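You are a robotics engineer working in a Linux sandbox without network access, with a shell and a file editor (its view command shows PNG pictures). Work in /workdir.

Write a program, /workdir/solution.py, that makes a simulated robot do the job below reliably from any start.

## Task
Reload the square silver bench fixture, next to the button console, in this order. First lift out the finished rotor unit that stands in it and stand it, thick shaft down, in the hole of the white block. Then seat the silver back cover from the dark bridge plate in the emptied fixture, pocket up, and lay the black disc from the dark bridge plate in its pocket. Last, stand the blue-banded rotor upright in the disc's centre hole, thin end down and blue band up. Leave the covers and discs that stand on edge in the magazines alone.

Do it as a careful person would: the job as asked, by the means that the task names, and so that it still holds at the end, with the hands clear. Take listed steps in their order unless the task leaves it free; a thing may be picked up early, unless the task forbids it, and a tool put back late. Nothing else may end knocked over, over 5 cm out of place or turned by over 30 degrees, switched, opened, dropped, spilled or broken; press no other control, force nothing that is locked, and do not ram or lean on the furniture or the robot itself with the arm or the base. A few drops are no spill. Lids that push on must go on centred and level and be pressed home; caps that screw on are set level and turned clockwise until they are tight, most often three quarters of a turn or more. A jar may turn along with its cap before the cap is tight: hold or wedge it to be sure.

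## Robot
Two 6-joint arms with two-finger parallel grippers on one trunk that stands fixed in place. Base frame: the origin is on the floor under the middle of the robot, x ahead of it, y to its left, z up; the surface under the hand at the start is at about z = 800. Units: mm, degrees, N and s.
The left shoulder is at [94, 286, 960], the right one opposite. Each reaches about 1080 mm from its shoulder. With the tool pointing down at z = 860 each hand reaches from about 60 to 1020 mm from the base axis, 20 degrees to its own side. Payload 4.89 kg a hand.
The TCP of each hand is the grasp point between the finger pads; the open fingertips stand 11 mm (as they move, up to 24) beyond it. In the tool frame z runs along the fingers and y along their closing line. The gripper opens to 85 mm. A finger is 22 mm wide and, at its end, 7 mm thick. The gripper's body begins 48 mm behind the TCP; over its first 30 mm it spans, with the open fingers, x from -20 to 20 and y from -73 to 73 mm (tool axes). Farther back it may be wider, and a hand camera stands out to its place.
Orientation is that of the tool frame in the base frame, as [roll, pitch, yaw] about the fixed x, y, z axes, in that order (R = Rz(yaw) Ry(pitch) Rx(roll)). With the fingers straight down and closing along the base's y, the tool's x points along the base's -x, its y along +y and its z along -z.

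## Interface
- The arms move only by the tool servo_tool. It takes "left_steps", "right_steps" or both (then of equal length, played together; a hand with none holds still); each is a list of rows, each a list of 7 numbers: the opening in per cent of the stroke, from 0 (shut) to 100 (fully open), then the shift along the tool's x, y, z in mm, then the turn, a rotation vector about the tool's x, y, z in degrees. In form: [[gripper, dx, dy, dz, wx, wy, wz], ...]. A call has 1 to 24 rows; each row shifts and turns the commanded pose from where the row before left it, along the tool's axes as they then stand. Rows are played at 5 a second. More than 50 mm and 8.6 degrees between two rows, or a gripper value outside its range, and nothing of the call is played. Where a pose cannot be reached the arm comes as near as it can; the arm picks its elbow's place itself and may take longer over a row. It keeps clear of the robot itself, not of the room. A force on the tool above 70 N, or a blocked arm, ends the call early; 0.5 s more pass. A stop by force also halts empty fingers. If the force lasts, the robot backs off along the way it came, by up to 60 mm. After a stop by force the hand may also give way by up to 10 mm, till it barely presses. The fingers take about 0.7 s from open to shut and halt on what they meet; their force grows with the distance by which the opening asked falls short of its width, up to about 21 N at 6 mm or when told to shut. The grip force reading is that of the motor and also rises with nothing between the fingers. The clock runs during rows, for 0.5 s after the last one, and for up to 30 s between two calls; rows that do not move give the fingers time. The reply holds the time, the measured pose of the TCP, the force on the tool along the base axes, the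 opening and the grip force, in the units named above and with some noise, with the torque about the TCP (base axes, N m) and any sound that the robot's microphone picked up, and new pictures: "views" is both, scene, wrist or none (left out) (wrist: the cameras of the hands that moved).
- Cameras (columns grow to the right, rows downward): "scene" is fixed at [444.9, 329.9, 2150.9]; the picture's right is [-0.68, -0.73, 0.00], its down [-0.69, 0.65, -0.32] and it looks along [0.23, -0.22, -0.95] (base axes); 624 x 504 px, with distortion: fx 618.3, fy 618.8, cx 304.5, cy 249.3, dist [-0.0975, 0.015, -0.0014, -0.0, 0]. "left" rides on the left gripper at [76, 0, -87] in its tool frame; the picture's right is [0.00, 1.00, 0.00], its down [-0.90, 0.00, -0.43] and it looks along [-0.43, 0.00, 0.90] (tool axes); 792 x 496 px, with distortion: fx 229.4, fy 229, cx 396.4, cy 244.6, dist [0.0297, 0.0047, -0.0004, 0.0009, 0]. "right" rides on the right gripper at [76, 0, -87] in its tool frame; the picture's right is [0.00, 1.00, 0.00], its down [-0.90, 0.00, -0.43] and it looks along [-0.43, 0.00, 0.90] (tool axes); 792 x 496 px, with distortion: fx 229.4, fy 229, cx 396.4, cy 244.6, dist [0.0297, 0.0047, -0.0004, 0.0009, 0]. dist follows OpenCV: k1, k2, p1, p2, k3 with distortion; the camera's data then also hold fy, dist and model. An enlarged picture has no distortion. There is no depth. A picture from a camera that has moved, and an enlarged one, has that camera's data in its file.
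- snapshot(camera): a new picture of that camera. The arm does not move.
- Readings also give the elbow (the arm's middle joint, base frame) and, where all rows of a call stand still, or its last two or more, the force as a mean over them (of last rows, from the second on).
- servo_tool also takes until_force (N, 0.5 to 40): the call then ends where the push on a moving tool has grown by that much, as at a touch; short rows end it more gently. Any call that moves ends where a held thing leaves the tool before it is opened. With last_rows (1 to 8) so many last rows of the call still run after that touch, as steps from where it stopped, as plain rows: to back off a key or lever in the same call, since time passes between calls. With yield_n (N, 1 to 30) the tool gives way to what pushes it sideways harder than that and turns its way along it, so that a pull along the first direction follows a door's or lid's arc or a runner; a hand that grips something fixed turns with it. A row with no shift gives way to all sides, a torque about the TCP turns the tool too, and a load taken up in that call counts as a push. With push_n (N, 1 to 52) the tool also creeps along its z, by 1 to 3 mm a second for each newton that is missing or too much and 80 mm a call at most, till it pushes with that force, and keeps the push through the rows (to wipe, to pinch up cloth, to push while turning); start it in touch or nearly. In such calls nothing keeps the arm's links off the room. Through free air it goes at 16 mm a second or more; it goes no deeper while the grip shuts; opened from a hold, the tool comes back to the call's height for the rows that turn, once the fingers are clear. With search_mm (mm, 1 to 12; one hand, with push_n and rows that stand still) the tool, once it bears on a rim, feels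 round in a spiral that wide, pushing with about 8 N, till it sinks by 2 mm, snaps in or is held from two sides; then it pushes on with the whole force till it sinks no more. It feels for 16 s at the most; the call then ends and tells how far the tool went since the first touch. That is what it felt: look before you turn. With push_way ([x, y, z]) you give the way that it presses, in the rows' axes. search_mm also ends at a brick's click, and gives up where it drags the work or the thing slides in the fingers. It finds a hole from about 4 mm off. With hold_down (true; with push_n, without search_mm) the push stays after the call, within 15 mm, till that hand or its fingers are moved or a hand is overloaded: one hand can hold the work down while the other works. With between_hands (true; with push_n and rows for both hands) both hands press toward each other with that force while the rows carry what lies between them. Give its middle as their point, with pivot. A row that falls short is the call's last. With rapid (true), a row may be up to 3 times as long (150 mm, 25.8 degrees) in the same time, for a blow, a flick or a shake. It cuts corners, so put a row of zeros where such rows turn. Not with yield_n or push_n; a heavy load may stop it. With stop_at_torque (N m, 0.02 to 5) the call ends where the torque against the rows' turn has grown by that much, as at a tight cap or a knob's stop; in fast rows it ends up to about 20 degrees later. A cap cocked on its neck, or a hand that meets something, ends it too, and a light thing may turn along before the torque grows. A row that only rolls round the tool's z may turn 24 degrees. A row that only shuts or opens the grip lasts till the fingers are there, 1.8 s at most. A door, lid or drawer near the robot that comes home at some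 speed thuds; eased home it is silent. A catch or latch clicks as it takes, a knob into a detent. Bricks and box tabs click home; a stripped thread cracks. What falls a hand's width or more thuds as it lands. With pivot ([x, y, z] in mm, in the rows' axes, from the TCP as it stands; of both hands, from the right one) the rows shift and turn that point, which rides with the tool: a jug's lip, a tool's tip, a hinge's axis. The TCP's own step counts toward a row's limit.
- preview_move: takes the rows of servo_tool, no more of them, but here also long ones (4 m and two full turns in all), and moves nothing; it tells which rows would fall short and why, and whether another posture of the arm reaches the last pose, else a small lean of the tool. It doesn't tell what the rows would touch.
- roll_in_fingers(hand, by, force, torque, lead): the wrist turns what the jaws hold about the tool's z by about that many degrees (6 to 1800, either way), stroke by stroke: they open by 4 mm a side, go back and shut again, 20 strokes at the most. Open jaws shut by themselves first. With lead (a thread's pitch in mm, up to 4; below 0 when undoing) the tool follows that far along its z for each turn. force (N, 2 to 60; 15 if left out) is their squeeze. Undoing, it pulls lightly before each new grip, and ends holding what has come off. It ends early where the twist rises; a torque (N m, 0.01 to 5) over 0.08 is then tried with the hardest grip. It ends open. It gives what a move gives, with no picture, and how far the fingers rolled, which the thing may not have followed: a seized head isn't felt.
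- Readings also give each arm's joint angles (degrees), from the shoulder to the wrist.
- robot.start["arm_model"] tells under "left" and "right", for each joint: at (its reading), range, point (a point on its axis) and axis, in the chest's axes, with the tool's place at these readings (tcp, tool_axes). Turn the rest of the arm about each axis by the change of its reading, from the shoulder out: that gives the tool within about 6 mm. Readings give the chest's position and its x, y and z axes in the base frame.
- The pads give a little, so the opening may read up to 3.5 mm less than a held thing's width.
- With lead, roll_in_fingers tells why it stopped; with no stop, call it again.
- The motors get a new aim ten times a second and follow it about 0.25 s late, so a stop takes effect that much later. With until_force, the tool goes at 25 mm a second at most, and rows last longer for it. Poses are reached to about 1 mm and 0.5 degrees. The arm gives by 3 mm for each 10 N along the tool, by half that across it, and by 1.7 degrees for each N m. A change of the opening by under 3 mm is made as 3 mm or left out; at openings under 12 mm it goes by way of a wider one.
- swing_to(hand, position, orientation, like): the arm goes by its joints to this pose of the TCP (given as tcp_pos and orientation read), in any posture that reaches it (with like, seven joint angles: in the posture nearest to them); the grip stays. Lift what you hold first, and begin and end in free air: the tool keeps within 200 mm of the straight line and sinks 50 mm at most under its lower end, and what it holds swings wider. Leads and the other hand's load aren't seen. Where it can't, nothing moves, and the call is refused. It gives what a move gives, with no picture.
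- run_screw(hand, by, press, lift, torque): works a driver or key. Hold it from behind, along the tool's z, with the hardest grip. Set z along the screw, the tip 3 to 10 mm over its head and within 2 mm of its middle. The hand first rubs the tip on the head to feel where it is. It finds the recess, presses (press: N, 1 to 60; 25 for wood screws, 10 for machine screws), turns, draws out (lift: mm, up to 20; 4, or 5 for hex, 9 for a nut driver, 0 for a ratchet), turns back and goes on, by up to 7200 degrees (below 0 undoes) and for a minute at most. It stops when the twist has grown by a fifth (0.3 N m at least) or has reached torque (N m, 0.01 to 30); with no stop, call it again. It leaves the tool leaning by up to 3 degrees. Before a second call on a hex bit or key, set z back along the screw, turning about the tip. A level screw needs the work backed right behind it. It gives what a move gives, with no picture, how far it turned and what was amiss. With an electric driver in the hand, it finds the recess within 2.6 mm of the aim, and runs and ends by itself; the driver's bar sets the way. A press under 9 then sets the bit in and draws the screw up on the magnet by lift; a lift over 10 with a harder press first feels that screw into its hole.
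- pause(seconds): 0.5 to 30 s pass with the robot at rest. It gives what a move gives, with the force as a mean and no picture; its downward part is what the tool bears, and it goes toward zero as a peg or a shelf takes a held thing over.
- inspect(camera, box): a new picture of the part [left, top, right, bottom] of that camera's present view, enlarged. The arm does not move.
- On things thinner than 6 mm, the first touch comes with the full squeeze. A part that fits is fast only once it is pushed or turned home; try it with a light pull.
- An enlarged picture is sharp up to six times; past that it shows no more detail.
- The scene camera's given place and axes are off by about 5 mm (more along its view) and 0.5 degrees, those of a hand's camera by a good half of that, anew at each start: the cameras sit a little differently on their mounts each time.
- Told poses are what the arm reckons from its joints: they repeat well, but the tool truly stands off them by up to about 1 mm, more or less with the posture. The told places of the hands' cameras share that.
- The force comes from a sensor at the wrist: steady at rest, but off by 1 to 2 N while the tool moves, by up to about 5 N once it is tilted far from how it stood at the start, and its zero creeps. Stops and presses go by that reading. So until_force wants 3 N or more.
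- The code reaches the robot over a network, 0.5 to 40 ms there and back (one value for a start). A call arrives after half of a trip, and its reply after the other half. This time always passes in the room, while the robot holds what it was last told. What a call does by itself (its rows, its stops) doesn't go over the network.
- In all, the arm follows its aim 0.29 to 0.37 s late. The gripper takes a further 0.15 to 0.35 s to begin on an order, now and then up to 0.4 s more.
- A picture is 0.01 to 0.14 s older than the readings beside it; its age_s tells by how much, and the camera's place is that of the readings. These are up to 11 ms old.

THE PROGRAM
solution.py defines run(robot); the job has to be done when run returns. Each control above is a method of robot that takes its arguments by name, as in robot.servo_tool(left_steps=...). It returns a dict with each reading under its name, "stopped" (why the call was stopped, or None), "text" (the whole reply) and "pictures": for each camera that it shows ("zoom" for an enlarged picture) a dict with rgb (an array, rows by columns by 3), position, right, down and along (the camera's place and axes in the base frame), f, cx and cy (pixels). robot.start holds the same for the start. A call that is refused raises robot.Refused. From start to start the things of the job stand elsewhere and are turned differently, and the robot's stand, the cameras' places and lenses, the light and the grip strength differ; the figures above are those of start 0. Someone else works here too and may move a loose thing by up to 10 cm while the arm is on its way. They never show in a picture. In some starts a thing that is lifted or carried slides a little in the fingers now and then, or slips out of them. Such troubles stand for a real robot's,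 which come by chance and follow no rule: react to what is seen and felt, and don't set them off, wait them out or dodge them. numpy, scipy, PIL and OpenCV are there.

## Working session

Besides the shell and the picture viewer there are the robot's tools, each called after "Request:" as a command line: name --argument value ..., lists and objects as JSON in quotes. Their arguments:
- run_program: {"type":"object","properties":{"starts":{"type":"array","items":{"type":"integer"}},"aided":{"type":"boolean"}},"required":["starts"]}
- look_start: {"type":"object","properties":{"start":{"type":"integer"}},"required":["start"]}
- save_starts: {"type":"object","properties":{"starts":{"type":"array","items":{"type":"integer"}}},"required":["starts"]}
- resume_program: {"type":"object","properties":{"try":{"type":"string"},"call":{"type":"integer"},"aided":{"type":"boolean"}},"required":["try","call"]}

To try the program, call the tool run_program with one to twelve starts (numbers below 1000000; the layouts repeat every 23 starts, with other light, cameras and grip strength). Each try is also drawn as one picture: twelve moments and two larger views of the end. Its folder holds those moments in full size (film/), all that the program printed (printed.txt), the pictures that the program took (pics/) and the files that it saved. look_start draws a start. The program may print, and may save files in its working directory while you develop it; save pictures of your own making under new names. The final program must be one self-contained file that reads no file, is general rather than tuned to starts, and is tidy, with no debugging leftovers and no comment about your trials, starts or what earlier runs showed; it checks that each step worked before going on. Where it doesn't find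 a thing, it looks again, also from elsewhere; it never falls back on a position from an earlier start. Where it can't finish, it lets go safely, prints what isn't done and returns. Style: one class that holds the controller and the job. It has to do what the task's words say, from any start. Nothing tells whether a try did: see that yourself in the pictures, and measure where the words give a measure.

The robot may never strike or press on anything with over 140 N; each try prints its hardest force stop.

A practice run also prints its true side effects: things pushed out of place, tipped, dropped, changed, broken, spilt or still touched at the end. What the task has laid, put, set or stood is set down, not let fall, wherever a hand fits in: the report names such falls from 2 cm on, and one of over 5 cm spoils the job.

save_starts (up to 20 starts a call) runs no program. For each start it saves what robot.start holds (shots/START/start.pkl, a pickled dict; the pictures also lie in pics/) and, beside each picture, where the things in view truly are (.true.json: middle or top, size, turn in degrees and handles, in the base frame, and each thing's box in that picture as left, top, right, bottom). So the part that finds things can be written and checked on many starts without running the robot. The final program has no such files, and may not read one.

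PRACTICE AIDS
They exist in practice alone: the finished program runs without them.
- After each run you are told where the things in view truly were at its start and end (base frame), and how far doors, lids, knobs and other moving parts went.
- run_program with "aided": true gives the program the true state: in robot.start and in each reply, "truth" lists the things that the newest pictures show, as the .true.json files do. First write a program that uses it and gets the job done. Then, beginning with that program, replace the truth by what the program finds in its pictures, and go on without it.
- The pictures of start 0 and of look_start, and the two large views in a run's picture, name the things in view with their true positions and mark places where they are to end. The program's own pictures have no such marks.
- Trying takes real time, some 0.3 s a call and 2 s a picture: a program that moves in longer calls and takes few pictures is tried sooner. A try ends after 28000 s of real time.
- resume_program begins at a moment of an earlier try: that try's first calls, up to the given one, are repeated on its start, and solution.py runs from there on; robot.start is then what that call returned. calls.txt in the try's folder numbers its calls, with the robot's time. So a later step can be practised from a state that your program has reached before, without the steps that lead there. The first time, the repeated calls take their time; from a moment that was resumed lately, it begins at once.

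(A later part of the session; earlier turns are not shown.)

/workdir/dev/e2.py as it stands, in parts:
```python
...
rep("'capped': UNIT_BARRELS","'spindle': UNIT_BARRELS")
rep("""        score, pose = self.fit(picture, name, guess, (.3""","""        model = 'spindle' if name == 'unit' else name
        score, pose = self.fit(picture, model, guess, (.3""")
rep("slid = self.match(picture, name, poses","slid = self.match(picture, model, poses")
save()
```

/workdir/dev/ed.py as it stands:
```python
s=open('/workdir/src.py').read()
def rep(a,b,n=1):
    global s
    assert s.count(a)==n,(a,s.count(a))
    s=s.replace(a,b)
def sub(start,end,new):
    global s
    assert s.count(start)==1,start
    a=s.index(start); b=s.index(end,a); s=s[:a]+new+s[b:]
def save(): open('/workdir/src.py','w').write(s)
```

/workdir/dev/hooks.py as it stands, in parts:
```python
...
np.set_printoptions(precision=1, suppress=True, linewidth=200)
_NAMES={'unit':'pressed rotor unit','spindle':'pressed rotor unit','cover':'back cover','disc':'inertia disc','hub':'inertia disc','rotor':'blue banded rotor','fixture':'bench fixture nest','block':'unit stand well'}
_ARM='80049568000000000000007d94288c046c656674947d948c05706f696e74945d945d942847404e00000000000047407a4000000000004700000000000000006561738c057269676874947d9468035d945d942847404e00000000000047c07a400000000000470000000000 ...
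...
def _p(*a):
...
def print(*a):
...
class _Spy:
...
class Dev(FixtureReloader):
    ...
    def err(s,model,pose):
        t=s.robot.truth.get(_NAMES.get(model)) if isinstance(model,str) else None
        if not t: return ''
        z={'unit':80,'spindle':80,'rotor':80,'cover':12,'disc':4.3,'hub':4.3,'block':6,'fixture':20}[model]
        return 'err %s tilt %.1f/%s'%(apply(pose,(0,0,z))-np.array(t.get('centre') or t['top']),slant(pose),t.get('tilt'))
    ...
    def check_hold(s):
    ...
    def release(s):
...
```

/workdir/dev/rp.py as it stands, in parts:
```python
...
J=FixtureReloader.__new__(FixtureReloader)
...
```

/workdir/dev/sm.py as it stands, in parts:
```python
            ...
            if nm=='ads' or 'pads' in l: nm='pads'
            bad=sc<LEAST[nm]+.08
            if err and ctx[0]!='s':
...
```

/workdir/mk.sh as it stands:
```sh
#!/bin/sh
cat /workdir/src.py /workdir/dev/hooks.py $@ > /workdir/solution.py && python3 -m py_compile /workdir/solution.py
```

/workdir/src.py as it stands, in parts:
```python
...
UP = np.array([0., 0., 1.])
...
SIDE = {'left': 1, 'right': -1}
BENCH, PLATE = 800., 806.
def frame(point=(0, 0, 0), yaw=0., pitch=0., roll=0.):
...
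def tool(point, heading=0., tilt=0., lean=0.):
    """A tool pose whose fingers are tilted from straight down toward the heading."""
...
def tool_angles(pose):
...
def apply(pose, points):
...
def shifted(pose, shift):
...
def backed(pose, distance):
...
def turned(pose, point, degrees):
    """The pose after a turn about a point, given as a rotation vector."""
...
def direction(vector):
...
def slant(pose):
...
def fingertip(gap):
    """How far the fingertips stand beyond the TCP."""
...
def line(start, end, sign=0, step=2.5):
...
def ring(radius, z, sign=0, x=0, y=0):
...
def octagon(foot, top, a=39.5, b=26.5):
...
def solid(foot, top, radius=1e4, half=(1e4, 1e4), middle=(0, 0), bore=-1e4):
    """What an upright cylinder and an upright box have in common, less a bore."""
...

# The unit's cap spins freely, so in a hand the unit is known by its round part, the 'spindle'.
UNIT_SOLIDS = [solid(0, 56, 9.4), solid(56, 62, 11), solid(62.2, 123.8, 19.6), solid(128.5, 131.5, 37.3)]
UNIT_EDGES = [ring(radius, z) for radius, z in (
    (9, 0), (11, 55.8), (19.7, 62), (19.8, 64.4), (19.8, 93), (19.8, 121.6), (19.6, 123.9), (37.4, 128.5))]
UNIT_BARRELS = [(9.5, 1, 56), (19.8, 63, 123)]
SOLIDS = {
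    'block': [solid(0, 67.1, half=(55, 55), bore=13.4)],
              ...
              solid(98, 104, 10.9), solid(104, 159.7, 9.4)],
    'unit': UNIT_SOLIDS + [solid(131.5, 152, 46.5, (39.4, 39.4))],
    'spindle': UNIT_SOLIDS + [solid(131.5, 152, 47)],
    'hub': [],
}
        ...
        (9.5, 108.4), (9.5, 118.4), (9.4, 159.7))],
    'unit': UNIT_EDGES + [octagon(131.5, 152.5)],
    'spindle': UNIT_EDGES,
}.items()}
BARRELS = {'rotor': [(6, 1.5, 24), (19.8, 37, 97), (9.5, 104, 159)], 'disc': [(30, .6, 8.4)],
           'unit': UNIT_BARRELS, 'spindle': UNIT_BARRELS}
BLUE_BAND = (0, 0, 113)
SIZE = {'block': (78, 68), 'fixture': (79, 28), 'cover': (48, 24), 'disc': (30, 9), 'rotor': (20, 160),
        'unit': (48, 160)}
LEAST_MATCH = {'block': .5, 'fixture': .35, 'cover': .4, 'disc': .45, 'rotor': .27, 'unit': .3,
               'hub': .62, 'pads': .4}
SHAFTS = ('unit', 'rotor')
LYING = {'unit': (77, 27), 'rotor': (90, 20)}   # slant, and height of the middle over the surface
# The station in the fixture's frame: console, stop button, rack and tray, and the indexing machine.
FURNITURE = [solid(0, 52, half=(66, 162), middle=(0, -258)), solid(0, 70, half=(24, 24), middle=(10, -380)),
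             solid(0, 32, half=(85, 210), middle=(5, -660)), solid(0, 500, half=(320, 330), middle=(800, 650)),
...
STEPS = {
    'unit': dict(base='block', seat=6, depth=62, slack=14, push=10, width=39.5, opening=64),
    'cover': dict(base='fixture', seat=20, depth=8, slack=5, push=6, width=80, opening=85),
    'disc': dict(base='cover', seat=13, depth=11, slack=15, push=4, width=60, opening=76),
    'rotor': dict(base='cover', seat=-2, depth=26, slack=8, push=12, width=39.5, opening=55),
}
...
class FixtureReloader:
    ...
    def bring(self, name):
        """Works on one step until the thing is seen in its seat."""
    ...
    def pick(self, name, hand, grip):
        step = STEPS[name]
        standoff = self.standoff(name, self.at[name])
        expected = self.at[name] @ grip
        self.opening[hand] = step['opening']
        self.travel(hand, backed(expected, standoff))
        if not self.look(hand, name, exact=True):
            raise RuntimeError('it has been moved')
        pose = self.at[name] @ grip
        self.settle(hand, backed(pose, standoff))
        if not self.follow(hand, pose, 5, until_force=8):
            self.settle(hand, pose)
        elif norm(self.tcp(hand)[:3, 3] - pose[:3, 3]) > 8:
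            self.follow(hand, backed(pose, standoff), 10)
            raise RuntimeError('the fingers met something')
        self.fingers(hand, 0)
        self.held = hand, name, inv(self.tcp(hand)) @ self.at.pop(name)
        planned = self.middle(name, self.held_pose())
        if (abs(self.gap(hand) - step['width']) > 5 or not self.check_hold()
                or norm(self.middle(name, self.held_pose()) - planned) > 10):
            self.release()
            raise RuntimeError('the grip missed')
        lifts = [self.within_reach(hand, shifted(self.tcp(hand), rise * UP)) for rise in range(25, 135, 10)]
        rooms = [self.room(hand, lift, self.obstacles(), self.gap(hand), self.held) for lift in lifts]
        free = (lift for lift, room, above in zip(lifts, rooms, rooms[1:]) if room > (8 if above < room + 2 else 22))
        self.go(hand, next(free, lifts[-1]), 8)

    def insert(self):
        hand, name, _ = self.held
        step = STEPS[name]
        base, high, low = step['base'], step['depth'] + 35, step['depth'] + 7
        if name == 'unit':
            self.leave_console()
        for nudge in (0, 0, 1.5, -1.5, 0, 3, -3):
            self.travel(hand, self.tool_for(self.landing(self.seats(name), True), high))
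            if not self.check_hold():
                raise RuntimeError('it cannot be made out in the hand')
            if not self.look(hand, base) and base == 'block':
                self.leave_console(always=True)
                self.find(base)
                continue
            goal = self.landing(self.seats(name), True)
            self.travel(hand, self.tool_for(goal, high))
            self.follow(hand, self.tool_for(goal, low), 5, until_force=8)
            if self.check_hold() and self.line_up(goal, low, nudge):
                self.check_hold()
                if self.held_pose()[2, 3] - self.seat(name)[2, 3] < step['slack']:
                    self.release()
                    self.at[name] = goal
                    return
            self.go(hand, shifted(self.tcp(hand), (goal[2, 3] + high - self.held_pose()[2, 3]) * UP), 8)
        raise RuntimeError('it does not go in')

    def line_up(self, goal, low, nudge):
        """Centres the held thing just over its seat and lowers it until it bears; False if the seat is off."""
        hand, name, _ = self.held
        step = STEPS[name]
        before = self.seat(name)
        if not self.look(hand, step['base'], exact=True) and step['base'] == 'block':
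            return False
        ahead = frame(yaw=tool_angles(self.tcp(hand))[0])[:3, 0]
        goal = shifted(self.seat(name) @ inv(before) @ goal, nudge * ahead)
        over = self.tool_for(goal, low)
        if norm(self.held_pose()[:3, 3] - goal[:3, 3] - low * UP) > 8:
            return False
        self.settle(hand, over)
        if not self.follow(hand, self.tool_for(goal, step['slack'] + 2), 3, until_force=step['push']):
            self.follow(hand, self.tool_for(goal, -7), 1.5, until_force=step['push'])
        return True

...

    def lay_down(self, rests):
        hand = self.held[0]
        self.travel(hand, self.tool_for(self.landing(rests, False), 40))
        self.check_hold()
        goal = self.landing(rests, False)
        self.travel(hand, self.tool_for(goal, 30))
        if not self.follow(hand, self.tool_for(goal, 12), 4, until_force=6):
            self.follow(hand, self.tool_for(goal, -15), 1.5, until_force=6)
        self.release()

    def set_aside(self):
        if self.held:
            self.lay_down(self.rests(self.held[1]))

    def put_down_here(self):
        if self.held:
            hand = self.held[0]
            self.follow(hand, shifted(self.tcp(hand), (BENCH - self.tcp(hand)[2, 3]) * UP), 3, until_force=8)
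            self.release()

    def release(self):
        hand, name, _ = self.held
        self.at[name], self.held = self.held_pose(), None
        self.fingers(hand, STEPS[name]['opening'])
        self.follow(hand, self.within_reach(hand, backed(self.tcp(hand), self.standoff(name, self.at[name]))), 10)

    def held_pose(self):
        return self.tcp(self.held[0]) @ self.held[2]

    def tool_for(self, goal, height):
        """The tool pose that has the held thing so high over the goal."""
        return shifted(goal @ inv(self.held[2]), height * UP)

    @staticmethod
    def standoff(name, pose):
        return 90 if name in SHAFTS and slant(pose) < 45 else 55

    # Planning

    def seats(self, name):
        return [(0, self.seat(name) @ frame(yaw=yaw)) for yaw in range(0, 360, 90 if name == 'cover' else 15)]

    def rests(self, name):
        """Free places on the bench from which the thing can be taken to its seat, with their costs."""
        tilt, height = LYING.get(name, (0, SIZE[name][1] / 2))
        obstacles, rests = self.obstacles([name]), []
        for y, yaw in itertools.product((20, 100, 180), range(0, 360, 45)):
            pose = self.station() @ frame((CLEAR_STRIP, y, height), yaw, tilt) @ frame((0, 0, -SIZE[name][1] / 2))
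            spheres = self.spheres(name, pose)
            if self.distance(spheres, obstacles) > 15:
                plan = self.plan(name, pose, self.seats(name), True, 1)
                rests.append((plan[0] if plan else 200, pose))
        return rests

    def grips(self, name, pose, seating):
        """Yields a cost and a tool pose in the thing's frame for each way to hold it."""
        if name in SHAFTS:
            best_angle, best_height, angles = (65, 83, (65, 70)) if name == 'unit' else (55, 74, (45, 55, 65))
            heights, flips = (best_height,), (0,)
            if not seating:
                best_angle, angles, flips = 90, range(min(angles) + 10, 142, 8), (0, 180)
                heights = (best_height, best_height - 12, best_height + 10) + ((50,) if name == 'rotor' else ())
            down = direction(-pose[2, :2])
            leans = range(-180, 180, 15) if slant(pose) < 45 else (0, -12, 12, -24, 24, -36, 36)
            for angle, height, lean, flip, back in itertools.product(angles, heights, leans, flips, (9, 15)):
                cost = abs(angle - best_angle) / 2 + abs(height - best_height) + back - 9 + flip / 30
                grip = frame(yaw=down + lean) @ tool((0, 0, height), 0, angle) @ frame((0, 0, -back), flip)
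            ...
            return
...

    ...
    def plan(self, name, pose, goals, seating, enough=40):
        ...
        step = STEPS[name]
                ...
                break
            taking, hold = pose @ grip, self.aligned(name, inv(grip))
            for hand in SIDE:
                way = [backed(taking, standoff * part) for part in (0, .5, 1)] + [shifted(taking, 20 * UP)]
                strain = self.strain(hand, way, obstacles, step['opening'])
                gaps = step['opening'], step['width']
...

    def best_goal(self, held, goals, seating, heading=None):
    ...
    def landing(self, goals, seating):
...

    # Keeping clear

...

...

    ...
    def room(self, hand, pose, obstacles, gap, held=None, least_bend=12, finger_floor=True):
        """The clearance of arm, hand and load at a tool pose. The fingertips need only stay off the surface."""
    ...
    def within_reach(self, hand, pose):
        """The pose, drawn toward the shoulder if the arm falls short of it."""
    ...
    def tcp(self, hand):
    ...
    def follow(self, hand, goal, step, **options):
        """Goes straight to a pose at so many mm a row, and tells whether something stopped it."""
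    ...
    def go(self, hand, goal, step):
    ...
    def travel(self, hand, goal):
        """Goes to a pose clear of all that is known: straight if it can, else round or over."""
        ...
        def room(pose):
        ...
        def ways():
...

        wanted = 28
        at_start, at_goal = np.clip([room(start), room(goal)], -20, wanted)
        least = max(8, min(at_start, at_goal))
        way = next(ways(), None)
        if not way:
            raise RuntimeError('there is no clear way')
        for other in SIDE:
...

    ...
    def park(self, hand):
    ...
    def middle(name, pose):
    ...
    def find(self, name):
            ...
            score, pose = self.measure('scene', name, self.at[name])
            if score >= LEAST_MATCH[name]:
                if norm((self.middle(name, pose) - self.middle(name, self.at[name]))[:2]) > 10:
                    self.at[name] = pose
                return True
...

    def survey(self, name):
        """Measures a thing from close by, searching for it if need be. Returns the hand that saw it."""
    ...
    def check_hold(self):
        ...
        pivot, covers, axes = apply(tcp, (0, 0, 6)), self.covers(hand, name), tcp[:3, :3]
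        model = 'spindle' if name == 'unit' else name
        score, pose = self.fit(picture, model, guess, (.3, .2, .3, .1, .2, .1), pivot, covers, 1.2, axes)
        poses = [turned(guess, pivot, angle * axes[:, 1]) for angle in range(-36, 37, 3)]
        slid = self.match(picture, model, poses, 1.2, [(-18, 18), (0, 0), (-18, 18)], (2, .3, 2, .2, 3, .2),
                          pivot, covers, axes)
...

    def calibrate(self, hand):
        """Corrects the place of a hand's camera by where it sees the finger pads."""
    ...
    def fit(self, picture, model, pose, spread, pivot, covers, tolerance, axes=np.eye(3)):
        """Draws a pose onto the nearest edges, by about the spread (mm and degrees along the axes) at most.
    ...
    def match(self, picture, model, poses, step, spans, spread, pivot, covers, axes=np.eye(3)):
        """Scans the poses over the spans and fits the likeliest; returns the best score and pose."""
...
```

```bash
cd /workdir; sed -i "s/LEAST\[nm\]/LEAST.get(nm,.3)/" dev/sm.py; python3 dev/sm.py -a 017_start2 | grep -vE "pads" | cut -c1-150 | grep -vE "search" | sed -n 7,62p
```

```text
  [006] t325 r:held spindle 0.32 at [973.8 -207.2 809.4] err [-2.6 -2.2 -2.6] tilt 1.4/0
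  [007] t328 r:held spindle 0.40 at [979. -203.9 896.2] err [-0.5 -0.2 -0.8] tilt 0.4/0
  EXP from block True t330 angle 69.9 cross z 88.6 back 2.9 gap 39.7
  [008] t337 r:held spindle 0.54 at [628.9 -60. 864. ] err [-0.6 0.1 0.7] tilt 96.7/96
  slid [1.1 -0.2 1.7] 19.3 deg
  EXP back True t339 angle 89.2 cross z 89.1 back 7.4 gap 39.2
  stop t340 touch [718.9, -60.5, 859.8] [0.4, -0.1, -11.1] 39.2
  RELEASE unit off seat [-349.2 143.5 49.6] slant 95.8 tool [0.1 -6.6 0. ] F [0.4, -0.1, -11.1]
  [009] t348 r:wide unit 0.24 at [601.7 -72. 846.5] err [-13.6 -5.8 12.3] tilt 92.3/74
  [010] t348 r:wide unit 0.29 at [604.2 -71.3 833.3] err [-11.6 -6.4 12.4] tilt 82.8/74
  [011] t359 s:wide unit 0.31 at [567.6 174.6 803. ] err [-127.4 234.7 52. ] tilt 0.0/74
  [012] t359 s:wide unit 0.29 at [557.7 167. 803. ] err [-137.3 227. 52. ] tilt 0.0/74
  [013] t359 s:wide unit 0.33 at [552.8 173.8 803. ] err [-142.2 233.8 52. ] tilt 0.0/74
  [014] t359 s:wide unit 0.38 at [567.5 157.1 803. ] err [-127.5 217.1 52. ] tilt 0.0/74
  [015] t359 s:wide unit 0.20 at [546.6 -269.3 803. ] err [-148.4 -209.2 52. ] tilt 0.1/74
  [016] t371 l:wide unit 0.30 at [579.8 175.5 818.1] err [-112.8 235.5 67. ] tilt 1.7/74
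  [017] t371 l:wide unit 0.29 at [546.6 176.2 820. ] err [-119.9 235.7 63.8] tilt 20.9/74
  [018] t379 l:wide unit 0.22 at [536. 138. 805.4] err [-160.6 202.9 54.2] tilt 3.7/74
  [019] t379 l:wide unit 0.22 at [552.4 193. 825.4] err [-131.9 222.3 67.5] tilt 24.0/74
  [020] t389 s:wide unit 0.33 at [552.8 173.7 803. ] err [-142.2 233.7 52. ] tilt 0.0/74
  [021] t389 s:wide unit 0.34 at [552.9 173.8 803. ] err [-142.1 233.8 52. ] tilt 0.0/74
  [022] t389 s:wide unit 0.41 at [622.7 -50.6 812. ] err [5.7 9. -1.1] tilt 77.1/74
  [023] t389 s:wide unit 0.40 at [622.5 -50.7 811.8] err [5.4 9.1 -1.1] tilt 76.9/74
  [024] t389 s:wide unit 0.19 at [573. -124.1 803. ] err [-122. -64.1 52. ] tilt 0.0/74
  [025] t409 r:wide unit 0.58 at [618.7 -59.7 806.3] err [0.3 -0. -1.5] tilt 73.2/74
  EXP --- 70 88 3
  PICK unit right [-0.2 -3.2 0. ]
  [026] t419 r:exact unit 0.56 at [618.1 -60.4 807. ] err [-0.3 -0.5 -1. ] tilt 73.2/74
  [027] t428 r:held spindle 0.47 at [617.3 -60.6 808.3] err [-0.8 -0.8 -0.6] tilt 74.0/74
  [028] t432 r:held spindle 0.57 at [615.1 -60.6 903.3] err [-0.7 -0.1 0. ] tilt 81.5/82
  slid [0.3 0.2 -0.2] 7.9 deg
  EXP lifted True t434 angle 78.1 cross z 88.7 back 3.8 gap 39.2 W 11.5 com z 104.7
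  [029] t440 r:held spindle 0.49 at [803.6 -59.5 900.8] err [-0.3 -1. -0.6] tilt 5.2/6
  slid [-0.7 -0.1 0.9] 5.3 deg
  EXP erect True t442 angle 83.5 cross z 87.9 back 5.6 gap 39.2
  [030] t446 r:held spindle 0.46 at [631.3 -60.4 840.2] err [-0.5 -0.3 0. ] tilt 77.9/79
  EXP back True t448 angle 83.7 cross z 87.9 back 5.5 gap 39.2 W 11.1 com z 96.6
  stop t451 touch [717.4, -60.0, 844.2] [-0.1, 0.8, -10.5] 39.2
  RELEASE unit off seat [-346.2 143.8 7.2] slant 77.0 tool [0.2 6.7 0.1] F [-0.1, 0.8, -10.5]
  [031] t459 r:wide unit 0.58 at [633.8 -60.3 807.4] err [0.5 -0.3 -0.8] tilt 73.5/74
  EXP --- 65 83 3
  PICK unit right [-0. -8.5 -0. ]
  [032] t468 r:exact unit 0.54 at [633.4 -60.4 807.8] err [0.1 -0.2 -0.5] tilt 73.5/74
  [033] t478 r:held spindle 0.42 at [636.9 -59.8 802.4] err [1.6 0.2 0.1] tilt 69.0/74
  slid [-1.4 0.4 -0.8] 4.5 deg
  [034] t480 r:held spindle 0.50 at [631.9 -60.8 856.4] err [-0.2 -0.7 1.1] tilt 93.1/94
  slid [-0.2 -0.3 3.2] 23.9 deg
  EXP lifted True t482 angle 84.3 cross z 81.1 back 6.7 gap 39.2 W 9.4 com z 97.0
  [035] t491 r:held spindle 0.23 at [818.6 -59.3 881.6] err [-2.4 -0.4 -26.4] tilt 9.3/66
  EXP erect False t494 angle 84.3 cross z 81.1 back 6.7 gap 39.2
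  [036] t499 r:held spindle 0.58 at [631.4 -60.3 865.7] err [-0.2 0.1 0.2] tilt 96.8/98
  slid [-0.1 0.1 2.3] 19.9 deg
  EXP back True t501 angle 104.1 cross z 81.0 back 9.4 gap 39.2 W 1.6 com z -90.3
  stop t502 touch [710.0, -60.0, 860.4] [0.0, -0.4, -11.9] 39.2
  RELEASE unit off seat [-347.8 143.7 46.5] slant 95.1 tool [0.2 9. 0.2] F [0.0, -0.4, -11.9]
  [037] t510 r:wide unit 0.24 at [610.5 -74.5 849.3] err [-15.9 -9.2 15.1] tilt 92.3/74
```

```bash
cd /workdir/dev; cp ../src.py src_v4.py; cat > e3.py <<'E'
from ed import *
sub("# The unit's cap spins freely","SOLIDS = {","")
rep("""    'unit': UNIT_SOLIDS + [solid(131.5, 152, 46.5, (39.4, 39.4))],
    'spindle': UNIT_SOLIDS + [solid(131.5, 152, 47)],
""","""    'unit': [solid(0, 56, 9.4), solid(56, 62, 11), solid(62.2, 123.8, 19.6), solid(128.5, 131.5, 37.3),
             solid(131.5, 152, 46.5, (39.4, 39.4))],
""")
rep("""    'unit': UNIT_EDGES + [octagon(131.5, 152.5)],
    'spindle': UNIT_EDGES,
""","""    'unit': [octagon(131.5, 152.5)] + [ring(radius, z) for radius, z in (
        (9, 0), (11, 55.8), (19.7, 62), (19.8, 64.4), (19.8, 93), (19.8, 121.6), (19.6, 123.9), (37.4, 128.5))],
""")
rep("'unit': UNIT_BARRELS, 'spindle': UNIT_BARRELS}","'unit': [(9.5, 1, 56), (19.8, 63, 123)]}")
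rep("""        model = 'spindle' if name == 'unit' else name
        score, pose = self.fit(picture, model, guess""","""        score, pose = self.fit(picture, name, guess""")
rep("slid = self.match(picture, model, poses","slid = self.match(picture, name, poses")
rep("push=10, width=39.5, opening=64)","push=10, width=80, opening=85)")
rep("solid(0, 70, half=(24, 24), middle=(10, -380))","solid(0, 80, half=(32, 32), middle=(12, -380))")
sub("""        if name in SHAFTS:
            best_angle, best_height, angles""","""    @staticmethod
    def pinches""","""        if name == 'unit':
            for angle, yaw, flip in itertools.product(range(25, 80, 10), range(0, 360, 90), (0, 180)[:2 - seating]):
                yield abs(angle - 35) / 3 + flip / 30, frame(yaw=yaw) @ tool((0, 0, 139), 0, angle) @ frame(yaw=flip)
        elif name == 'rotor':
            best_angle, angles, heights = 55, (45, 55, 65), (84,)
            if not seating:
                best_angle, angles, heights = 90, range(55, 142, 8), (78, 86, 66, 54)
            down, lying = direction(-pose[2, :2]), slant(pose) > 45
            leans = (0, -12, 12, -24, 24, -36, 36) if lying else range(-180, 180, 15)
            for angle, height, lean, flip, back in itertools.product(angles, heights, leans, (0, 180)[:2 - seating],
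                                                                     (4.5, 9, 14)):
                cost = abs(angle - best_angle) / 2 + abs(height - heights[0]) + 2 * back + flip / 30
                grip = frame(yaw=down + lean) @ tool((0, 0, height), 0, angle) @ frame((0, 0, -back), flip)
                yield cost + lying * abs(lean) / 2, grip
        else:
            low, lead, turn = (10, 11, 90) if name == 'cover' else (1.8, 8, 15)
            reach = fingertip(STEPS[name]['width'] - 1)
            for tilt, yaw in itertools.product(range(0, 57, 4), range(0, 360, turn)):
                c, s = np.cos(np.radians(tilt)), np.sin(np.radians(tilt))
                point = lead * c * min(1, tilt / 40) - reach * s, 0, low + reach * c + 11 * s
                yield tilt / 2, frame(yaw=yaw) @ tool(point, 0, tilt)

    @staticmethod
    def raising(name, pose, taking):
        \"\"\"Tool poses that stand a lying unit up on its foot, for it is too heavy to be carried level.\"\"\"
        if name != 'unit' or slant(pose) < 15:
            return []
        axis = np.cross(pose[:3, 2], UP) / np.sin(np.radians(slant(pose)))
        rim = pose[:3, 3] + 9 * np.cross(pose[:3, 2], axis)
        return [turned(taking, rim, axis * slant(pose) * part / 7) for part in range(1, 8)]

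""")
rep("""                way = [backed(taking, standoff * part) for part in (0, .5, 1)] + [shifted(taking, 20 * UP)]
                strain""","""                strain""")
rep("""            taking, hold = pose @ grip, self.aligned(name, inv(grip))
""","""            taking, hold = pose @ grip, self.aligned(name, inv(grip))
            way = [backed(taking, standoff * part) for part in (1, .5, 0)] + self.raising(name, pose, taking)
            way.append(shifted(way[-1], 20 * UP))
""")
rep("""        lifts = [self.within_reach(hand""","""        for pose in self.raising(name, self.held_pose(), self.tcp(hand)):
            self.go(hand, pose, 8)
        lifts = [self.within_reach(hand""")
sub("""    @staticmethod
    def centred(hold):""","    # Keeping clear","""    @staticmethod
    def aligned(name, hold):
        \"\"\"The nearest hold that is square to the pads and midway between them, with y along the closing line.\"\"\"
        axis = hold[:3, 2] * [1, 0, 1]
        way = 1 if name != 'rotor' or axis[0] < 0 else -1
        return shifted(frame(pitch=np.degrees(np.arctan2(axis[0], axis[2]))) @ frame(yaw=90 - 90 * way),
                       hold[:3, 3] * [1, 0, 1])

""")
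save()
E
cat > t2.py <<'E'
from rp import *
# sign convention of the old aligned() for shafts
for a in (35,55,90,130):
  for flip in (0,180):
    grip=frame(yaw=30)@tool((0,0,80),0,a)@frame((0,0,-5),flip); h=J.aligned('rotor',inv(grip))
    print(a,flip,h[:3,:3].round(2).tolist())
E
python3 t2.py
```

```text
35 0 [[-0.82, -0.0, -0.57], [-0.0, 1.0, 0.0], [0.57, 0.0, -0.82]]
35 180 [[0.82, 0.0, 0.57], [0.0, -1.0, 0.0], [0.57, -0.0, -0.82]]
55 0 [[-0.57, -0.0, -0.82], [-0.0, 1.0, -0.0], [0.82, 0.0, -0.57]]
55 180 [[0.57, 0.0, 0.82], [0.0, -1.0, 0.0], [0.82, -0.0, -0.57]]
90 0 [[-0.0, 0.0, -1.0], [0.0, 1.0, 0.0], [1.0, -0.0, -0.0]]
90 180 [[0.0, 0.0, 1.0], [-0.0, -1.0, 0.0], [1.0, -0.0, -0.0]]
130 0 [[0.64, -0.0, -0.77], [0.0, 1.0, -0.0], [0.77, -0.0, 0.64]]
130 180 [[-0.64, 0.0, 0.77], [-0.0, -1.0, 0.0], [0.77, 0.0, 0.64]]
```

```bash
cd /workdir/dev; python3 e3.py; cat > e4.py <<'E'
from ed import *
rep("""        hand, name, _ = self.held
        tcp, guess = self.tcp(hand), self.tcp(hand) @ self.centred(self.held[2])
""","""        hand, name, hold = self.held
        tcp = self.tcp(hand)
        guess = tcp @ self.aligned(name, hold)
""")
rep("""        if score >= LEAST_MATCH[name]:
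            self.held = hand, name, self.aligned(name, inv(tcp) @ pose)
        return""","""        self.held = hand, name, inv(tcp) @ (pose if score >= LEAST_MATCH[name] else guess)
        return""")
rep("""        way = 1 if name != 'rotor' or axis[0] < 0 else -1
        return shifted(frame(pitch=np.degrees(np.arctan2(axis[0], axis[2]))) @ frame(yaw=90 - 90 * way),
                       hold[:3, 3] * [1, 0, 1])
""","""        spin = 180 if name == 'rotor' and x > 0 else 0
        return frame(hold[:3, 3] * [1, 0, 1], pitch=direction((z, x))) @ frame(yaw=spin)
""")
rep("        axis = hold[:3, 2] * [1, 0, 1]\n","        x, _, z = hold[:3, 2]\n")
rep("""        at_start, at_goal = np.clip([room(start), room(goal)], -20, wanted)
        least = max(8, min(at_start, at_goal))
        way = next(ways(), None)
        if not way:
""","""        at_start, at_goal = np.clip([room(start), room(goal)], -20, wanted)
        least = max(8, min(at_start, at_goal))
        way = next(ways(), None) if at_goal > 0 else None
        if not way:
""")
rep("""        if norm(self.held_pose()[:3, 3] - goal[:3, 3] - low * UP) > 8:
            return False
""","""        if norm(self.held_pose()[:3, 3] - goal[:3, 3] - low * UP) > 8 or not self.best_goal(self.held, [(0, goal)], True):
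            return False
""")
sub("    def lay_down(self, rests):","    def put_down_here","""    def lay_down(self, rests):
        hand = self.held[0]
        self.travel(hand, self.tool_for(self.landing(rests, False), 70))
        seen = self.check_hold()
        goal = self.landing(rests, False)
        self.travel(hand, self.tool_for(goal, 30 if seen else 70))
        if not self.follow(hand, self.tool_for(goal, 12), 4, until_force=6):
            self.follow(hand, self.tool_for(goal, -15), 1.5, until_force=6)
        self.release()

    def set_aside(self):
        \"\"\"Puts a held thing on the clear strip: in a pose of rest if the hold allows, else as it hangs.\"\"\"
        if not self.held:
            return
        hand, name, _ = self.held
        rests = self.rests(name)
        if not rests:
            raise RuntimeError('there is no free place for it')
        if self.best_goal(self.held, rests, False):
            self.lay_down(rests)
        else:
            self.travel(hand, tool([*self.middle(name, rests[0][1])[:2], BENCH + 190], tool_angles(self.tcp(hand))[0]))
            self.put_down_here()

""")
rep("tilt, height = LYING.get(name, (0, SIZE[name][1] / 2))","tilt, height = LYING[name] if name == 'rotor' else (0, SIZE[name][1] / 2)")
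rep("return 90 if name in SHAFTS and slant(pose) < 45 else 55","return 90 if name == 'rotor' and slant(pose) < 45 else 55")
save()
E
python3 e4.py; sed -i "s/'spindle':'pressed rotor unit',//; s/'spindle':80,//" hooks.py; cat mc.py; cat off.py | head -80
```

```text
from off import *
import src, collections
def scenario(seed,name=None):
    r=np.random.default_rng(seed); k=int(r.integers(23)); j=make(k)
    name=name or list(STEPS)[r.integers(4)]
    for h in SIDE: j.park(h)
    start=j.middle(name,j.at[name]); 
    for o in STEPS:
        if o==name: break
        j.at[o]=j.seat(o)
    end=j.seat(name)[:3,3]; mode=r.random()
    while True:
        p=start+(end-start)*r.random()+r.normal(0,60,3)
        if mode<.3 and name in SHAFTS: p=j.at['block'][:3,3]+r.normal(0,90,3)
        if mode>.8: p=j.at['fixture'][:3,3]+r.normal(0,90,3)
        if not -100<p[0]-j.at['fixture'][0,3]<520 or not -490<p[1]-j.at['fixture'][1,3]<290: continue
        tilt,h=LYING.get(name,(0,SIZE[name][1]/2))
        pose=frame((p[0],p[1],j.surface(p)+h),r.uniform(0,360),tilt)@frame((0,0,-SIZE[name][1]/2))
        ax=apply(pose,[(0,0,z) for z in np.linspace(0,SIZE[name][1],17)])
        d=min(j.distance(j.spheres(name,pose),j.obstacles([name])),j.distance(np.c_[ax,np.full(17,5)],j.obstacles([name])))
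        if d>0 and (d<25 or .3<mode<.8 or name not in SHAFTS and mode<.3): break
    j.at[name]=pose; return j,k,name,d
if __name__=='__main__':
    C=collections.Counter()
    for seed in range(int(sys.argv[1]),int(sys.argv[2])):
        j,k,name,d=scenario(seed,*sys.argv[3:]); msgs=[]; src.print=lambda *a: msgs.append(a[0]); t=time.time()
        pf=j.drag
        def push(n): j.line+=' | DRAG'; j.width=0; pf(n)
        j.drag=push; j.review=lambda n:None
        rel=j.middle(name,j.at[name])-j.at['fixture'][:3,3]; az=direction(j.at[name][:,2]); ok=True
        try: j.bring(name)
        except (LookupError,AssertionError) as e: ok=False; msgs.append(repr(e))
        C[name,ok,'DRAG' in j.line]+=1
        if not ok or msgs or j.line.count('|')>3 or time.time()-t>20: print(seed,k,name,ok,'F',j.at['fixture'][:2,3],'rel',rel[:2].round(),'az %.0f d %.0f'%(az,d),j.line[:150],collections.Counter(msgs).most_common(2),'%.0fs'%(time.time()-t),flush=True)
    print(sorted(C.items()))
import sys,pickle,time; sys.path[:0]=['/workdir','/workdir/dev']
from src import *
import json
np.set_printoptions(precision=1,suppress=True,linewidth=170)
def truth(s):
    T={}
    for c in ['scene','left','right']:
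        for t in json.load(open(f'/workdir/shots/{s%23}/pics/000_{c}.true.json'))['things']: T[t['name']]=t
    return T
class Fake:
    class Refused(Exception): pass
    def __init__(s,k): s.start=pickle.load(open(f'/workdir/shots/{k}/start.pkl','rb'))
class Kin(FixtureReloader):
    verbose=True; picks=0
    def servo(s,hand,rows,**o):
        T=s.tcp(hand)
        for r in rows:
            assert norm(r[1:4])<=50 and norm(r[4:])<=8.6
            M=np.eye(4); M[:3,3]=r[1:4]; M[:3,:3]=Rotation.from_rotvec(r[4:],degrees=True).as_matrix(); T=T@M
            assert s.arm(hand,T,1) is not None,('reach',T[:3,3],tool_angles(T))
            if o and s.held and (T@s.held[2])[2,3]<s.floor(T@s.held[2]): stop=True; break
        else: stop=False
        s.reading=dict(s.reading); s.reading[hand+'_tcp_pos']=T[:3,3]; s.reading[hand+'_orientation']=Rotation.from_matrix(T[:3,:3]).as_euler('xyz',degrees=True)
        s.reading[hand+'_finger_gap']=rows[0][0]*.85 or s.width; return stop
    def floor(s,T):
        n=s.held[1]
        if norm(T[:2,3]-s.seat(n)[:2,3])<10: return s.seat(n)[2,3]+(8 if n=='disc' else 0)
        return T[2,3]+(800-s.spheres(n,T)[:,2].min())
    def look(s,*a,**k): return True
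    def check_hold(s): s.held=s.held[0],s.held[1],s.aligned(s.held[1],s.held[2]); return True
    def get_ready(s):
        for h in SIDE: s.park(h)
    def pick(s,name,hand,grip):
        s.width=STEPS[name]['width']; s.line+=' | %s %s %d,%d,%d'%(name,hand[0],*tool_angles(s.at[name]@grip).round()); return super().pick(name,hand,grip)
    def release(s):
        s.line+=' > %d,%d'%(*tool_angles(s.tcp(s.held[0])).round()[:2],); n=s.held[1]; super().release()
        if s.in_base(n): s.at[n][2,3]=s.seat(n)[2,3]
def make(k):
    j=Kin(Fake(k)); T=truth(k); F=T['bench fixture nest']['top']; j.line=''
    j.at['fixture']=frame([*F[:2],800]); j.at['unit']=frame([*F[:2],804])
    b=T.get('unit stand well',dict(top=[F[0]+480,F[1]-380],yaw=20)); j.at['block']=frame([*b['top'][:2],806],b['yaw'])
    for n,m in(('cover','back cover'),('disc','inertia disc')): j.at[n]=frame([*T[m]['centre'][:2],806],T[m]['yaw'])
    j.at['rotor']=frame(T['blue banded rotor']['centre'],0,90)@frame((0,0,-80)); return j
if __name__=='__main__':
    import src
    for k in map(int,sys.argv[1:]):
        j=make(k); t=time.time(); src.print=lambda *a: None if a[0].startswith('Done') else print('   ',*a); j.run(); print(k,j.line,'%.0fs'%(time.time()-t))
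```

```bash
cd /workdir/dev; export OMP_NUM_THREADS=1; (python3 off.py $(seq 0 22) > /tmp/o1 2>&1 &) ; timeout 560 python3 mc.py 0 70 unit > /tmp/o2 2>&1; cat /tmp/o1 /tmp/o2 | cut -c1-250
```

```text
0  | unit r 90,35,0 > 84,35 | cover l 1,20,0 > 0,20 | disc l -4,0,0 > -15,0 | rotor r 5,21,-13 > 0,21 | rotor l 0,-25,0 > 0,65 3s
1  | unit r 0,35,0 > -3,35 | cover l -38,40,0 > 0,40 | disc l 34,24,0 > 30,24 | rotor r 0,13,0 > 0,13 | rotor l 0,-35,0 > 0,55 3s
2  | unit r 90,35,0 > 52,35 | cover l -22,8,0 > 0,8 | disc l 1,0,0 > 0,0 | rotor l 0,29,0 > 0,29 | rotor l 0,-25,0 > 0,65 2s
3  | unit r 90,35,0 > 75,35 | cover l 12,28,0 > 0,28 | disc l -15,0,0 > -15,0 | rotor r 0,21,0 > 0,21 | rotor l 0,-25,0 > 0,65 2s
4  | unit r 90,45,0 > 12,45 | cover l -40,28,0 > 0,28 | disc l -23,0,0 > -30,0 | rotor l 0,21,0 > 0,21 | rotor l 0,-25,0 > 15,65 2s
5  | unit r 90,65,0 > 13,65 | cover l 33,44,0 > 0,44 | disc l -7,4,0 > -15,4 | rotor l 0,37,0 > 0,37 | rotor l 0,-25,0 > 0,65 3s
6  | unit r 0,35,0 > 5,35 | cover l -3,20,0 > 0,20 | disc l -6,20,0 > -15,20 | rotor r 0,13,0 > 0,13 | rotor l 0,-35,0 > 0,55 3s
7  | unit r 90,35,0 > 60,35 | cover l 3,32,0 > 0,32 | disc l -12,0,0 > -15,0 | rotor r 0,13,0 > 0,13 | rotor l 0,-35,0 > 0,55 3s
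8  | unit r 90,35,0 > 20,35 | cover l 37,44,0 > 0,44 | disc l -25,4,0 > -30,4 | rotor r 0,21,0 > 0,21 | rotor l 0,-25,0 > 0,65 2s
9  | unit r 0,35,0 > 6,35 | cover l -18,40,0 > 0,40 | disc l -12,0,0 > -15,0 | rotor r 0,37,0 > 0,37 | rotor l 0,-25,0 > 0,65 2s
10  | unit r 90,35,0 > 68,35 | cover l 20,0,0 > 0,0 | disc l -3,0,0 > 0,0 | rotor r 0,21,0 > 0,21 | rotor l 0,-35,0 > 0,55 2s
11  | unit r 90,45,0 > 34,45 | cover l -49,28,0 > 0,28 | disc l -17,0,0 > -15,0 | rotor r 0,29,0 > 0,29 | rotor l 0,-25,0 > 0,65 2s
12  | unit r 90,45,0 > 35,45 | cover l 9,40,0 > 0,40 | disc l 3,20,0 > 0,20 | rotor r 0,29,0 > 0,29 | rotor l 0,-25,0 > 0,65 2s
13  | unit r 0,35,0 > 5,35 | cover l 8,40,0 > 0,40 | disc l 26,36,0 > 15,36 | rotor r 0,13,0 > 0,13 | rotor l 0,-35,0 > 0,55 2s
14  | unit r 90,35,0 > 81,35 | cover l 24,40,0 > 0,40 | disc l -8,0,0 > -15,0 | rotor r 0,21,0 > 0,21 | rotor l 0,-35,0 > 0,55 2s
15  | unit r 90,35,0 > 91,35 | cover l 32,0,0 > 0,0 | disc l -20,4,0 > -30,4 | rotor r 0,13,0 > 0,13 | rotor l 0,-35,0 > 0,55 2s
16  | unit r 90,35,0 > 46,35 | cover l 4,36,0 > 0,36 | disc l -21,0,0 > -30,0 | rotor r 0,21,0 > 0,21 | rotor l 0,-35,0 > 0,55 2s
17  | unit r 90,45,0 > 28,45 | cover l -6,8,0 > 0,8 | disc l -8,0,0 > -15,0 | rotor r 0,29,0 > 0,29 | rotor l 0,-25,0 > 0,65 2s
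18  | unit r 90,35,0 > 20,35 | cover l 45,44,0 > 0,44 | disc l -12,0,0 > -15,0 | rotor r 0,21,0 > 0,21 | rotor l 0,-25,0 > 0,65 2s
19  | unit r 90,35,0 > 20,35 | cover l -30,36,0 > 0,36 | disc l -10,8,0 > -15,8 | rotor r 0,21,0 > 0,21 | rotor l 0,-25,0 > 0,65 2s
20  | unit r 90,35,0 > 3,35 | cover l -43,8,0 > 0,8 | disc l -3,0,0 > 0,0 | rotor r 0,21,0 > 0,21 | rotor l 0,-25,0 > 0,65 2s
21  | unit r 90,35,0 > 66,35 | cover l -79,32,0 > -90,32 | disc l 2,4,0 > 0,4 | rotor l 0,21,0 > 0,21 | rotor l 0,-25,0 > 15,65 2s
22  | unit r 90,35,0 > 79,35 | cover l -35,40,0 > 0,40 | disc l -4,0,0 > -15,0 | rotor l 0,21,0 > 0,21 | rotor l 0,-25,0 > 15,65 2s
0 19 unit False F [550. 125.] rel [ 441. -485.] az -151 d 8  | DRAG | DRAG | DRAG | DRAG | DRAG | DRAG | DRAG | DRAG | DRAG | DRAG | DRAG | DRAG [('unit: no hand can get at it; trying again', 12), ("LookupError('the unit would not go in')", 1)] 8s
2 19 unit True F [550. 125.] rel [ 345. -304.] az -115 d 15  | DRAG | DRAG | DRAG | DRAG | unit l -115,-12,0 > -90,65 | unit r 0,35,0 > 5,35 [] 4s
3 18 unit False F [550. 125.] rel [ 324. -380.] az -167 d 9  | DRAG | DRAG | DRAG | DRAG | DRAG | DRAG | DRAG | DRAG | DRAG | DRAG | DRAG | DRAG [("LookupError('the unit would not go in')", 1)] 9s
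5 15 unit True F [550. 125.] rel [143. -71.] az -169 d 4  | DRAG | DRAG | DRAG | DRAG | DRAG | unit l 11,52,0 > 0,-25 | unit r 0,35,0 > 1,35 [] 6s
9 9 unit True F [600.  75.] rel [ 260. -200.] az -146 d 22  | DRAG | DRAG | DRAG | DRAG | DRAG | DRAG | DRAG | unit l -146,-52,0 > -135,25 | unit r 45,35,0 > 36,35 [] 7s
13 20 unit False F [550. 125.] rel [95. 80.] az 164 d 1  | DRAG | DRAG | DRAG | DRAG | DRAG | DRAG | DRAG | DRAG | DRAG | DRAG | DRAG | DRAG [('unit: there is no clear way; trying again', 1), ("LookupError('the unit would not go in')", 1)] 8s
17 17 unit False F [600. 125.] rel [ 451. -308.] az 162 d 24  | DRAG | DRAG | DRAG | DRAG | DRAG | DRAG | DRAG | DRAG | DRAG | DRAG | DRAG | DRAG [('unit: no hand can get at it; trying again', 12), ("LookupError('the unit would not go in')", 1)] 7s
18 20 unit True F [550. 125.] rel [379. -72.] az -95 d 14  | DRAG | DRAG | unit l -95,-12,0 > -90,65 | unit r 0,35,0 > 3,35 [] 2s
20 20 unit False F [550. 125.] rel [ 273. -103.] az 168 d 49  | DRAG | DRAG | DRAG | DRAG | DRAG | DRAG | DRAG | DRAG | DRAG | DRAG | DRAG | DRAG [('unit: there is no clear way; trying again', 1), ("LookupError('the unit would not go in')", 1)] 8s
22 17 unit True F [600. 125.] rel [ 396. -319.] az -4 d 1  | DRAG | DRAG | DRAG | DRAG | unit r -4,-2,0 > -2,75 [] 3s
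25 11 unit False F [600. 125.] rel [ 307. -319.] az 154 d 7  | DRAG | DRAG | DRAG | DRAG | DRAG | DRAG | DRAG | DRAG | DRAG | DRAG | DRAG | DRAG [("LookupError('the unit would not go in')", 1)] 9s
28 15 unit True F [550. 125.] rel [154. -72.] az -173 d 9  | DRAG | DRAG | DRAG | DRAG | DRAG | unit l 7,52,0 > 0,-25 | unit r 0,35,0 > 1,35 [] 6s
29 21 unit True F [550. 225.] rel [ 195. -185.] az 142 d 44  | DRAG | DRAG | DRAG | DRAG | DRAG | DRAG | DRAG | DRAG | DRAG | unit l 142,-52,0 > 135,25 | unit r 45,35,0 > 36,35 [] 9s
30 2 unit True F [550. 175.] rel [ 313. -293.] az -145 d 27  | DRAG | DRAG | DRAG | DRAG | DRAG | DRAG | DRAG | DRAG | unit l -145,-52,0 > -135,25 | unit r 45,35,0 > 37,35 [] 8s
31 12 unit True F [600. 125.] rel [ 478. -485.] az 109 d 14  | DRAG | DRAG | DRAG | DRAG | DRAG | unit r 109,-42,0 > 20,35 [] 4s
36 8 unit False F [550. 125.] rel [ 415. -273.] az -167 d 27  | DRAG | DRAG | DRAG | DRAG | DRAG | DRAG | DRAG | DRAG | DRAG | DRAG | DRAG | DRAG [("LookupError('the unit would not go in')", 1)] 8s
38 5 unit False F [650. 225.] rel [ 348. -289.] az 128 d 4  | DRAG | DRAG | DRAG | DRAG | DRAG | DRAG | DRAG | DRAG | DRAG | DRAG | DRAG | DRAG [("LookupError('the unit would not go in')", 1)] 13s
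40 12 unit False F [600. 125.] rel [ 240. -209.] az 99 d 58  | unit r 99,-2,0 [('unit: there is no clear way; trying again', 12), ("LookupError('the unit would not go in')", 1)] 6s
43 11 unit False F [600. 125.] rel [ 440. -453.] az -153 d 22  | DRAG | DRAG | DRAG | DRAG | DRAG | DRAG | DRAG | DRAG | DRAG | DRAG | DRAG | DRAG [('unit: no hand can get at it; trying again', 12), ("LookupError('the unit would not go in')", 1)] 5s
44 15 unit True F [550. 125.] rel [ 454. -302.] az 98 d 16  | DRAG | DRAG | DRAG | DRAG | unit r 98,-22,0 > 91,55 [] 3s
46 11 unit True F [600. 125.] rel [ 364. -441.] az 117 d 16  | DRAG | DRAG | DRAG | DRAG | DRAG | unit r 117,-42,0 > 19,35 [] 3s
47 2 unit True F [550. 175.] rel [ 290. -100.] az 112 d 14  | DRAG | DRAG | DRAG | DRAG | unit l 112,-52,0 > 45,25 | unit r 45,35,0 > 37,35 [] 4s
49 0 unit False F [550. 125.] rel [ 333. -424.] az -135 d 7  | DRAG | DRAG | DRAG | DRAG | DRAG | DRAG | DRAG | DRAG | DRAG | DRAG | DRAG | DRAG [('unit: no hand can get at it; trying again', 12), ("LookupError('the unit would not go in')", 1)] 9s
52 22 unit False F [550. 225.] rel [ 161. -211.] az 143 d 10  | DRAG | DRAG | DRAG | DRAG | DRAG | DRAG | DRAG | DRAG | DRAG | DRAG | DRAG | DRAG [("LookupError('the unit would not go in')", 1)] 10s
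60 4 unit False F [550. 225.] rel [ 470. -253.] az 43 d 3  | DRAG | DRAG | DRAG | DRAG | DRAG | DRAG | DRAG | DRAG | DRAG | DRAG | DRAG | DRAG [("LookupError('the unit would not go in')", 1)] 13s
64 11 unit False F [600. 125.] rel [ 262. -239.] az -160 d 5  | DRAG | DRAG | DRAG | DRAG | DRAG | DRAG | DRAG | DRAG | DRAG | DRAG | DRAG | DRAG [("LookupError('the unit would not go in')", 1)] 8s
65 4 unit False F [550. 225.] rel [347. -74.] az 100 d 16  | DRAG | DRAG | DRAG | DRAG | DRAG | DRAG | DRAG | DRAG | DRAG | DRAG | DRAG | DRAG [('unit: no hand can get at it; trying again', 12), ("LookupError('the unit would not go in')", 1)] 14s
67 18 unit True F [550. 125.] rel [ 376. -369.] az -94 d 14  | DRAG | DRAG | DRAG | unit r -94,-52,0 > 0,25 | unit r 0,35,0 > 5,35 [] 3s
[(('unit', False, False), 1), (('unit', False, True), 14), (('unit', True, False), 35), (('unit', True, True), 20)]
```

```bash
cd /workdir/dev; cat > e5.py <<'E'
from ed import *
sub('''        """Tool poses that stand a lying unit up''','''    @staticmethod
    def pinches''','''        """Tool poses that rear a lying unit up while its foot bears on the surface; held level it would swing."""
        if name != 'unit' or slant(pose) < 25:
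            return []
        axis = np.cross(pose[:3, 2], UP) / np.sin(np.radians(slant(pose)))
        rim = pose[:3, 3] + 9 * np.cross(pose[:3, 2], axis)
        way = [turned(taking, rim, axis * turn) for turn in np.linspace(0, slant(pose) - 15, 7)[1:]]
        outward = norm(way[-1][:2, 3]) > norm(taking[:2, 3])
        return [shifted(step, (taking - step)[:3, 3] * [outward, outward, 0]) for step in way]

''')
save()
E
python3 e5.py; export OMP_NUM_THREADS=1; (timeout 560 python3 mc.py 0 35 unit > /tmp/o1 2>&1 &) ; timeout 560 python3 mc.py 35 70 unit > /tmp/o2 2>&1; sleep 20; cat /tmp/o1 /tmp/o2 | sed 's/| DRAG /D/g' | cut -c1-250
```

```text
0 19 unit False F [550. 125.] rel [ 441. -485.] az -151 d 8  DDDDDDDDDDDD[('unit: no hand can get at it; trying again', 12), ("LookupError('the unit would not go in')", 1)] 10s
9 9 unit True F [600.  75.] rel [ 260. -200.] az -146 d 22  DDD| unit l -146,-52,0 > -135,25 | unit r 45,35,0 > 36,35 [] 4s
17 17 unit False F [600. 125.] rel [ 451. -308.] az 162 d 24  DDDDDDDDDDDD[('unit: no hand can get at it; trying again', 12), ("LookupError('the unit would not go in')", 1)] 10s
18 20 unit True F [550. 125.] rel [379. -72.] az -95 d 14  DD| unit l -95,-2,0 > -45,75 | unit r 45,35,0 > 3,35 [] 3s
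22 17 unit True F [600. 125.] rel [ 396. -319.] az -4 d 1  DDD| unit r -4,-2,0 > -2,75 [] 3s
31 12 unit True F [600. 125.] rel [ 478. -485.] az 109 d 14  DDD| unit r 109,-32,0 > 35,45 [] 3s
[(('unit', False, True), 2), (('unit', True, False), 22), (('unit', True, True), 11)]
38 5 unit True F [650. 225.] rel [ 348. -289.] az 128 d 4  DDDD| unit l 128,-52,0 > 45,25 | unit r 45,65,0 > 13,65 [] 9s
43 11 unit False F [600. 125.] rel [ 440. -453.] az -153 d 22  DDDDDDDDDDDD[('unit: no hand can get at it; trying again', 12), ("LookupError('the unit would not go in')", 1)] 9s
44 15 unit True F [550. 125.] rel [ 454. -302.] az 98 d 16  DDD| unit r 98,-22,0 > 91,55 [] 4s
60 4 unit False F [550. 225.] rel [ 470. -253.] az 43 d 3  DDDDDDDDDDDD[("LookupError('the unit would not go in')", 1)] 21s
64 11 unit True F [600. 125.] rel [ 262. -239.] az -160 d 5  DDD| unit l -160,-52,0 > -135,25 | unit r 45,45,0 > 34,45 [] 4s
[(('unit', False, True), 2), (('unit', True, False), 24), (('unit', True, True), 9)]
```

```bash
cd /workdir; cat > dev/exp3.py <<'E'

class Exp(Dev):
    def run(s):
        s.at['fixture']=frame((550,175,800))
        for h in SIDE: s.park(h); s.calibrate(h)
        s.at['rotor']=frame((710,355,820),0,90)@frame((0,0,-80)); s.at['cover']=frame((550,175,820)); s.at['disc']=frame((550,175,833))
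        s.at['block']=frame((978,-204,806),22); s.at['unit']=frame((696,-60,829),0,75)@frame((0,0,-80))
        s.bring('unit'); _p('EXP done 1')
        for az,y in ((180,-40),(100,-20)):
            s.survey('unit'); home=frame((730,y,800),az,0)
            plan=s.plan('unit',s.at['unit'],[(0,frame((730,y,800),a)) for a in range(0,360,45)],False); hand=plan[1]
            s.pick('unit',*plan[1:]); s.lay_down([(0,frame((730,y,800),a)) for a in range(0,360,45)])
            s.survey('unit'); _p('EXP stood',s.at['unit'][:3,3],slant(s.at['unit']))
            d=frame(yaw=az)[:3,0]; top=apply(s.at['unit'],(0,0,150))
            s.opening[hand]=0; s.travel(hand,tool(top-75*d+8*UP,0,0)); s.go(hand,tool(top-20*d+8*UP,0,0),3); s.go(hand,tool(top-75*d+68*UP,0,0),20)
            s.opening[hand]=85; s.bring('unit'); _p('EXP done',az)
def run(robot):
    try: Exp(_Spy(robot)).run()
    except Exception:
        _p(_tb.format_exc()); raise
E
./mk.sh dev/exp3.py; awk '$0 ~ /./' runs/017_start2/calls.txt | sed -n '258,285p' | cut -c1-140
```

```text
258 323.5 s servo_tool
259 324.6 s servo_tool
260 324.6 s inspect
261 328.1 s servo_tool
262 328.1 s inspect
263 330.2 s pause
264 331.4 s servo_tool
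265 334.9 s servo_tool
266 335.9 s servo_tool
267 336.8 s servo_tool
268 336.8 s inspect
269 338.9 s pause
270 339.9 s servo_tool
271 341.3 s servo_tool
272 342.4 s servo_tool
273 344.3 s servo_tool
274 346.0 s servo_tool
275 346.9 s servo_tool
276 347.8 s servo_tool
277 347.8 s inspect
278 357.1 s servo_tool
279 358.0 s servo_tool
280 358.9 s servo_tool
281 359.0 s inspect
282 360.7 s inspect
283 362.4 s inspect
284 364.1 s inspect
285 365.9 s inspect
```

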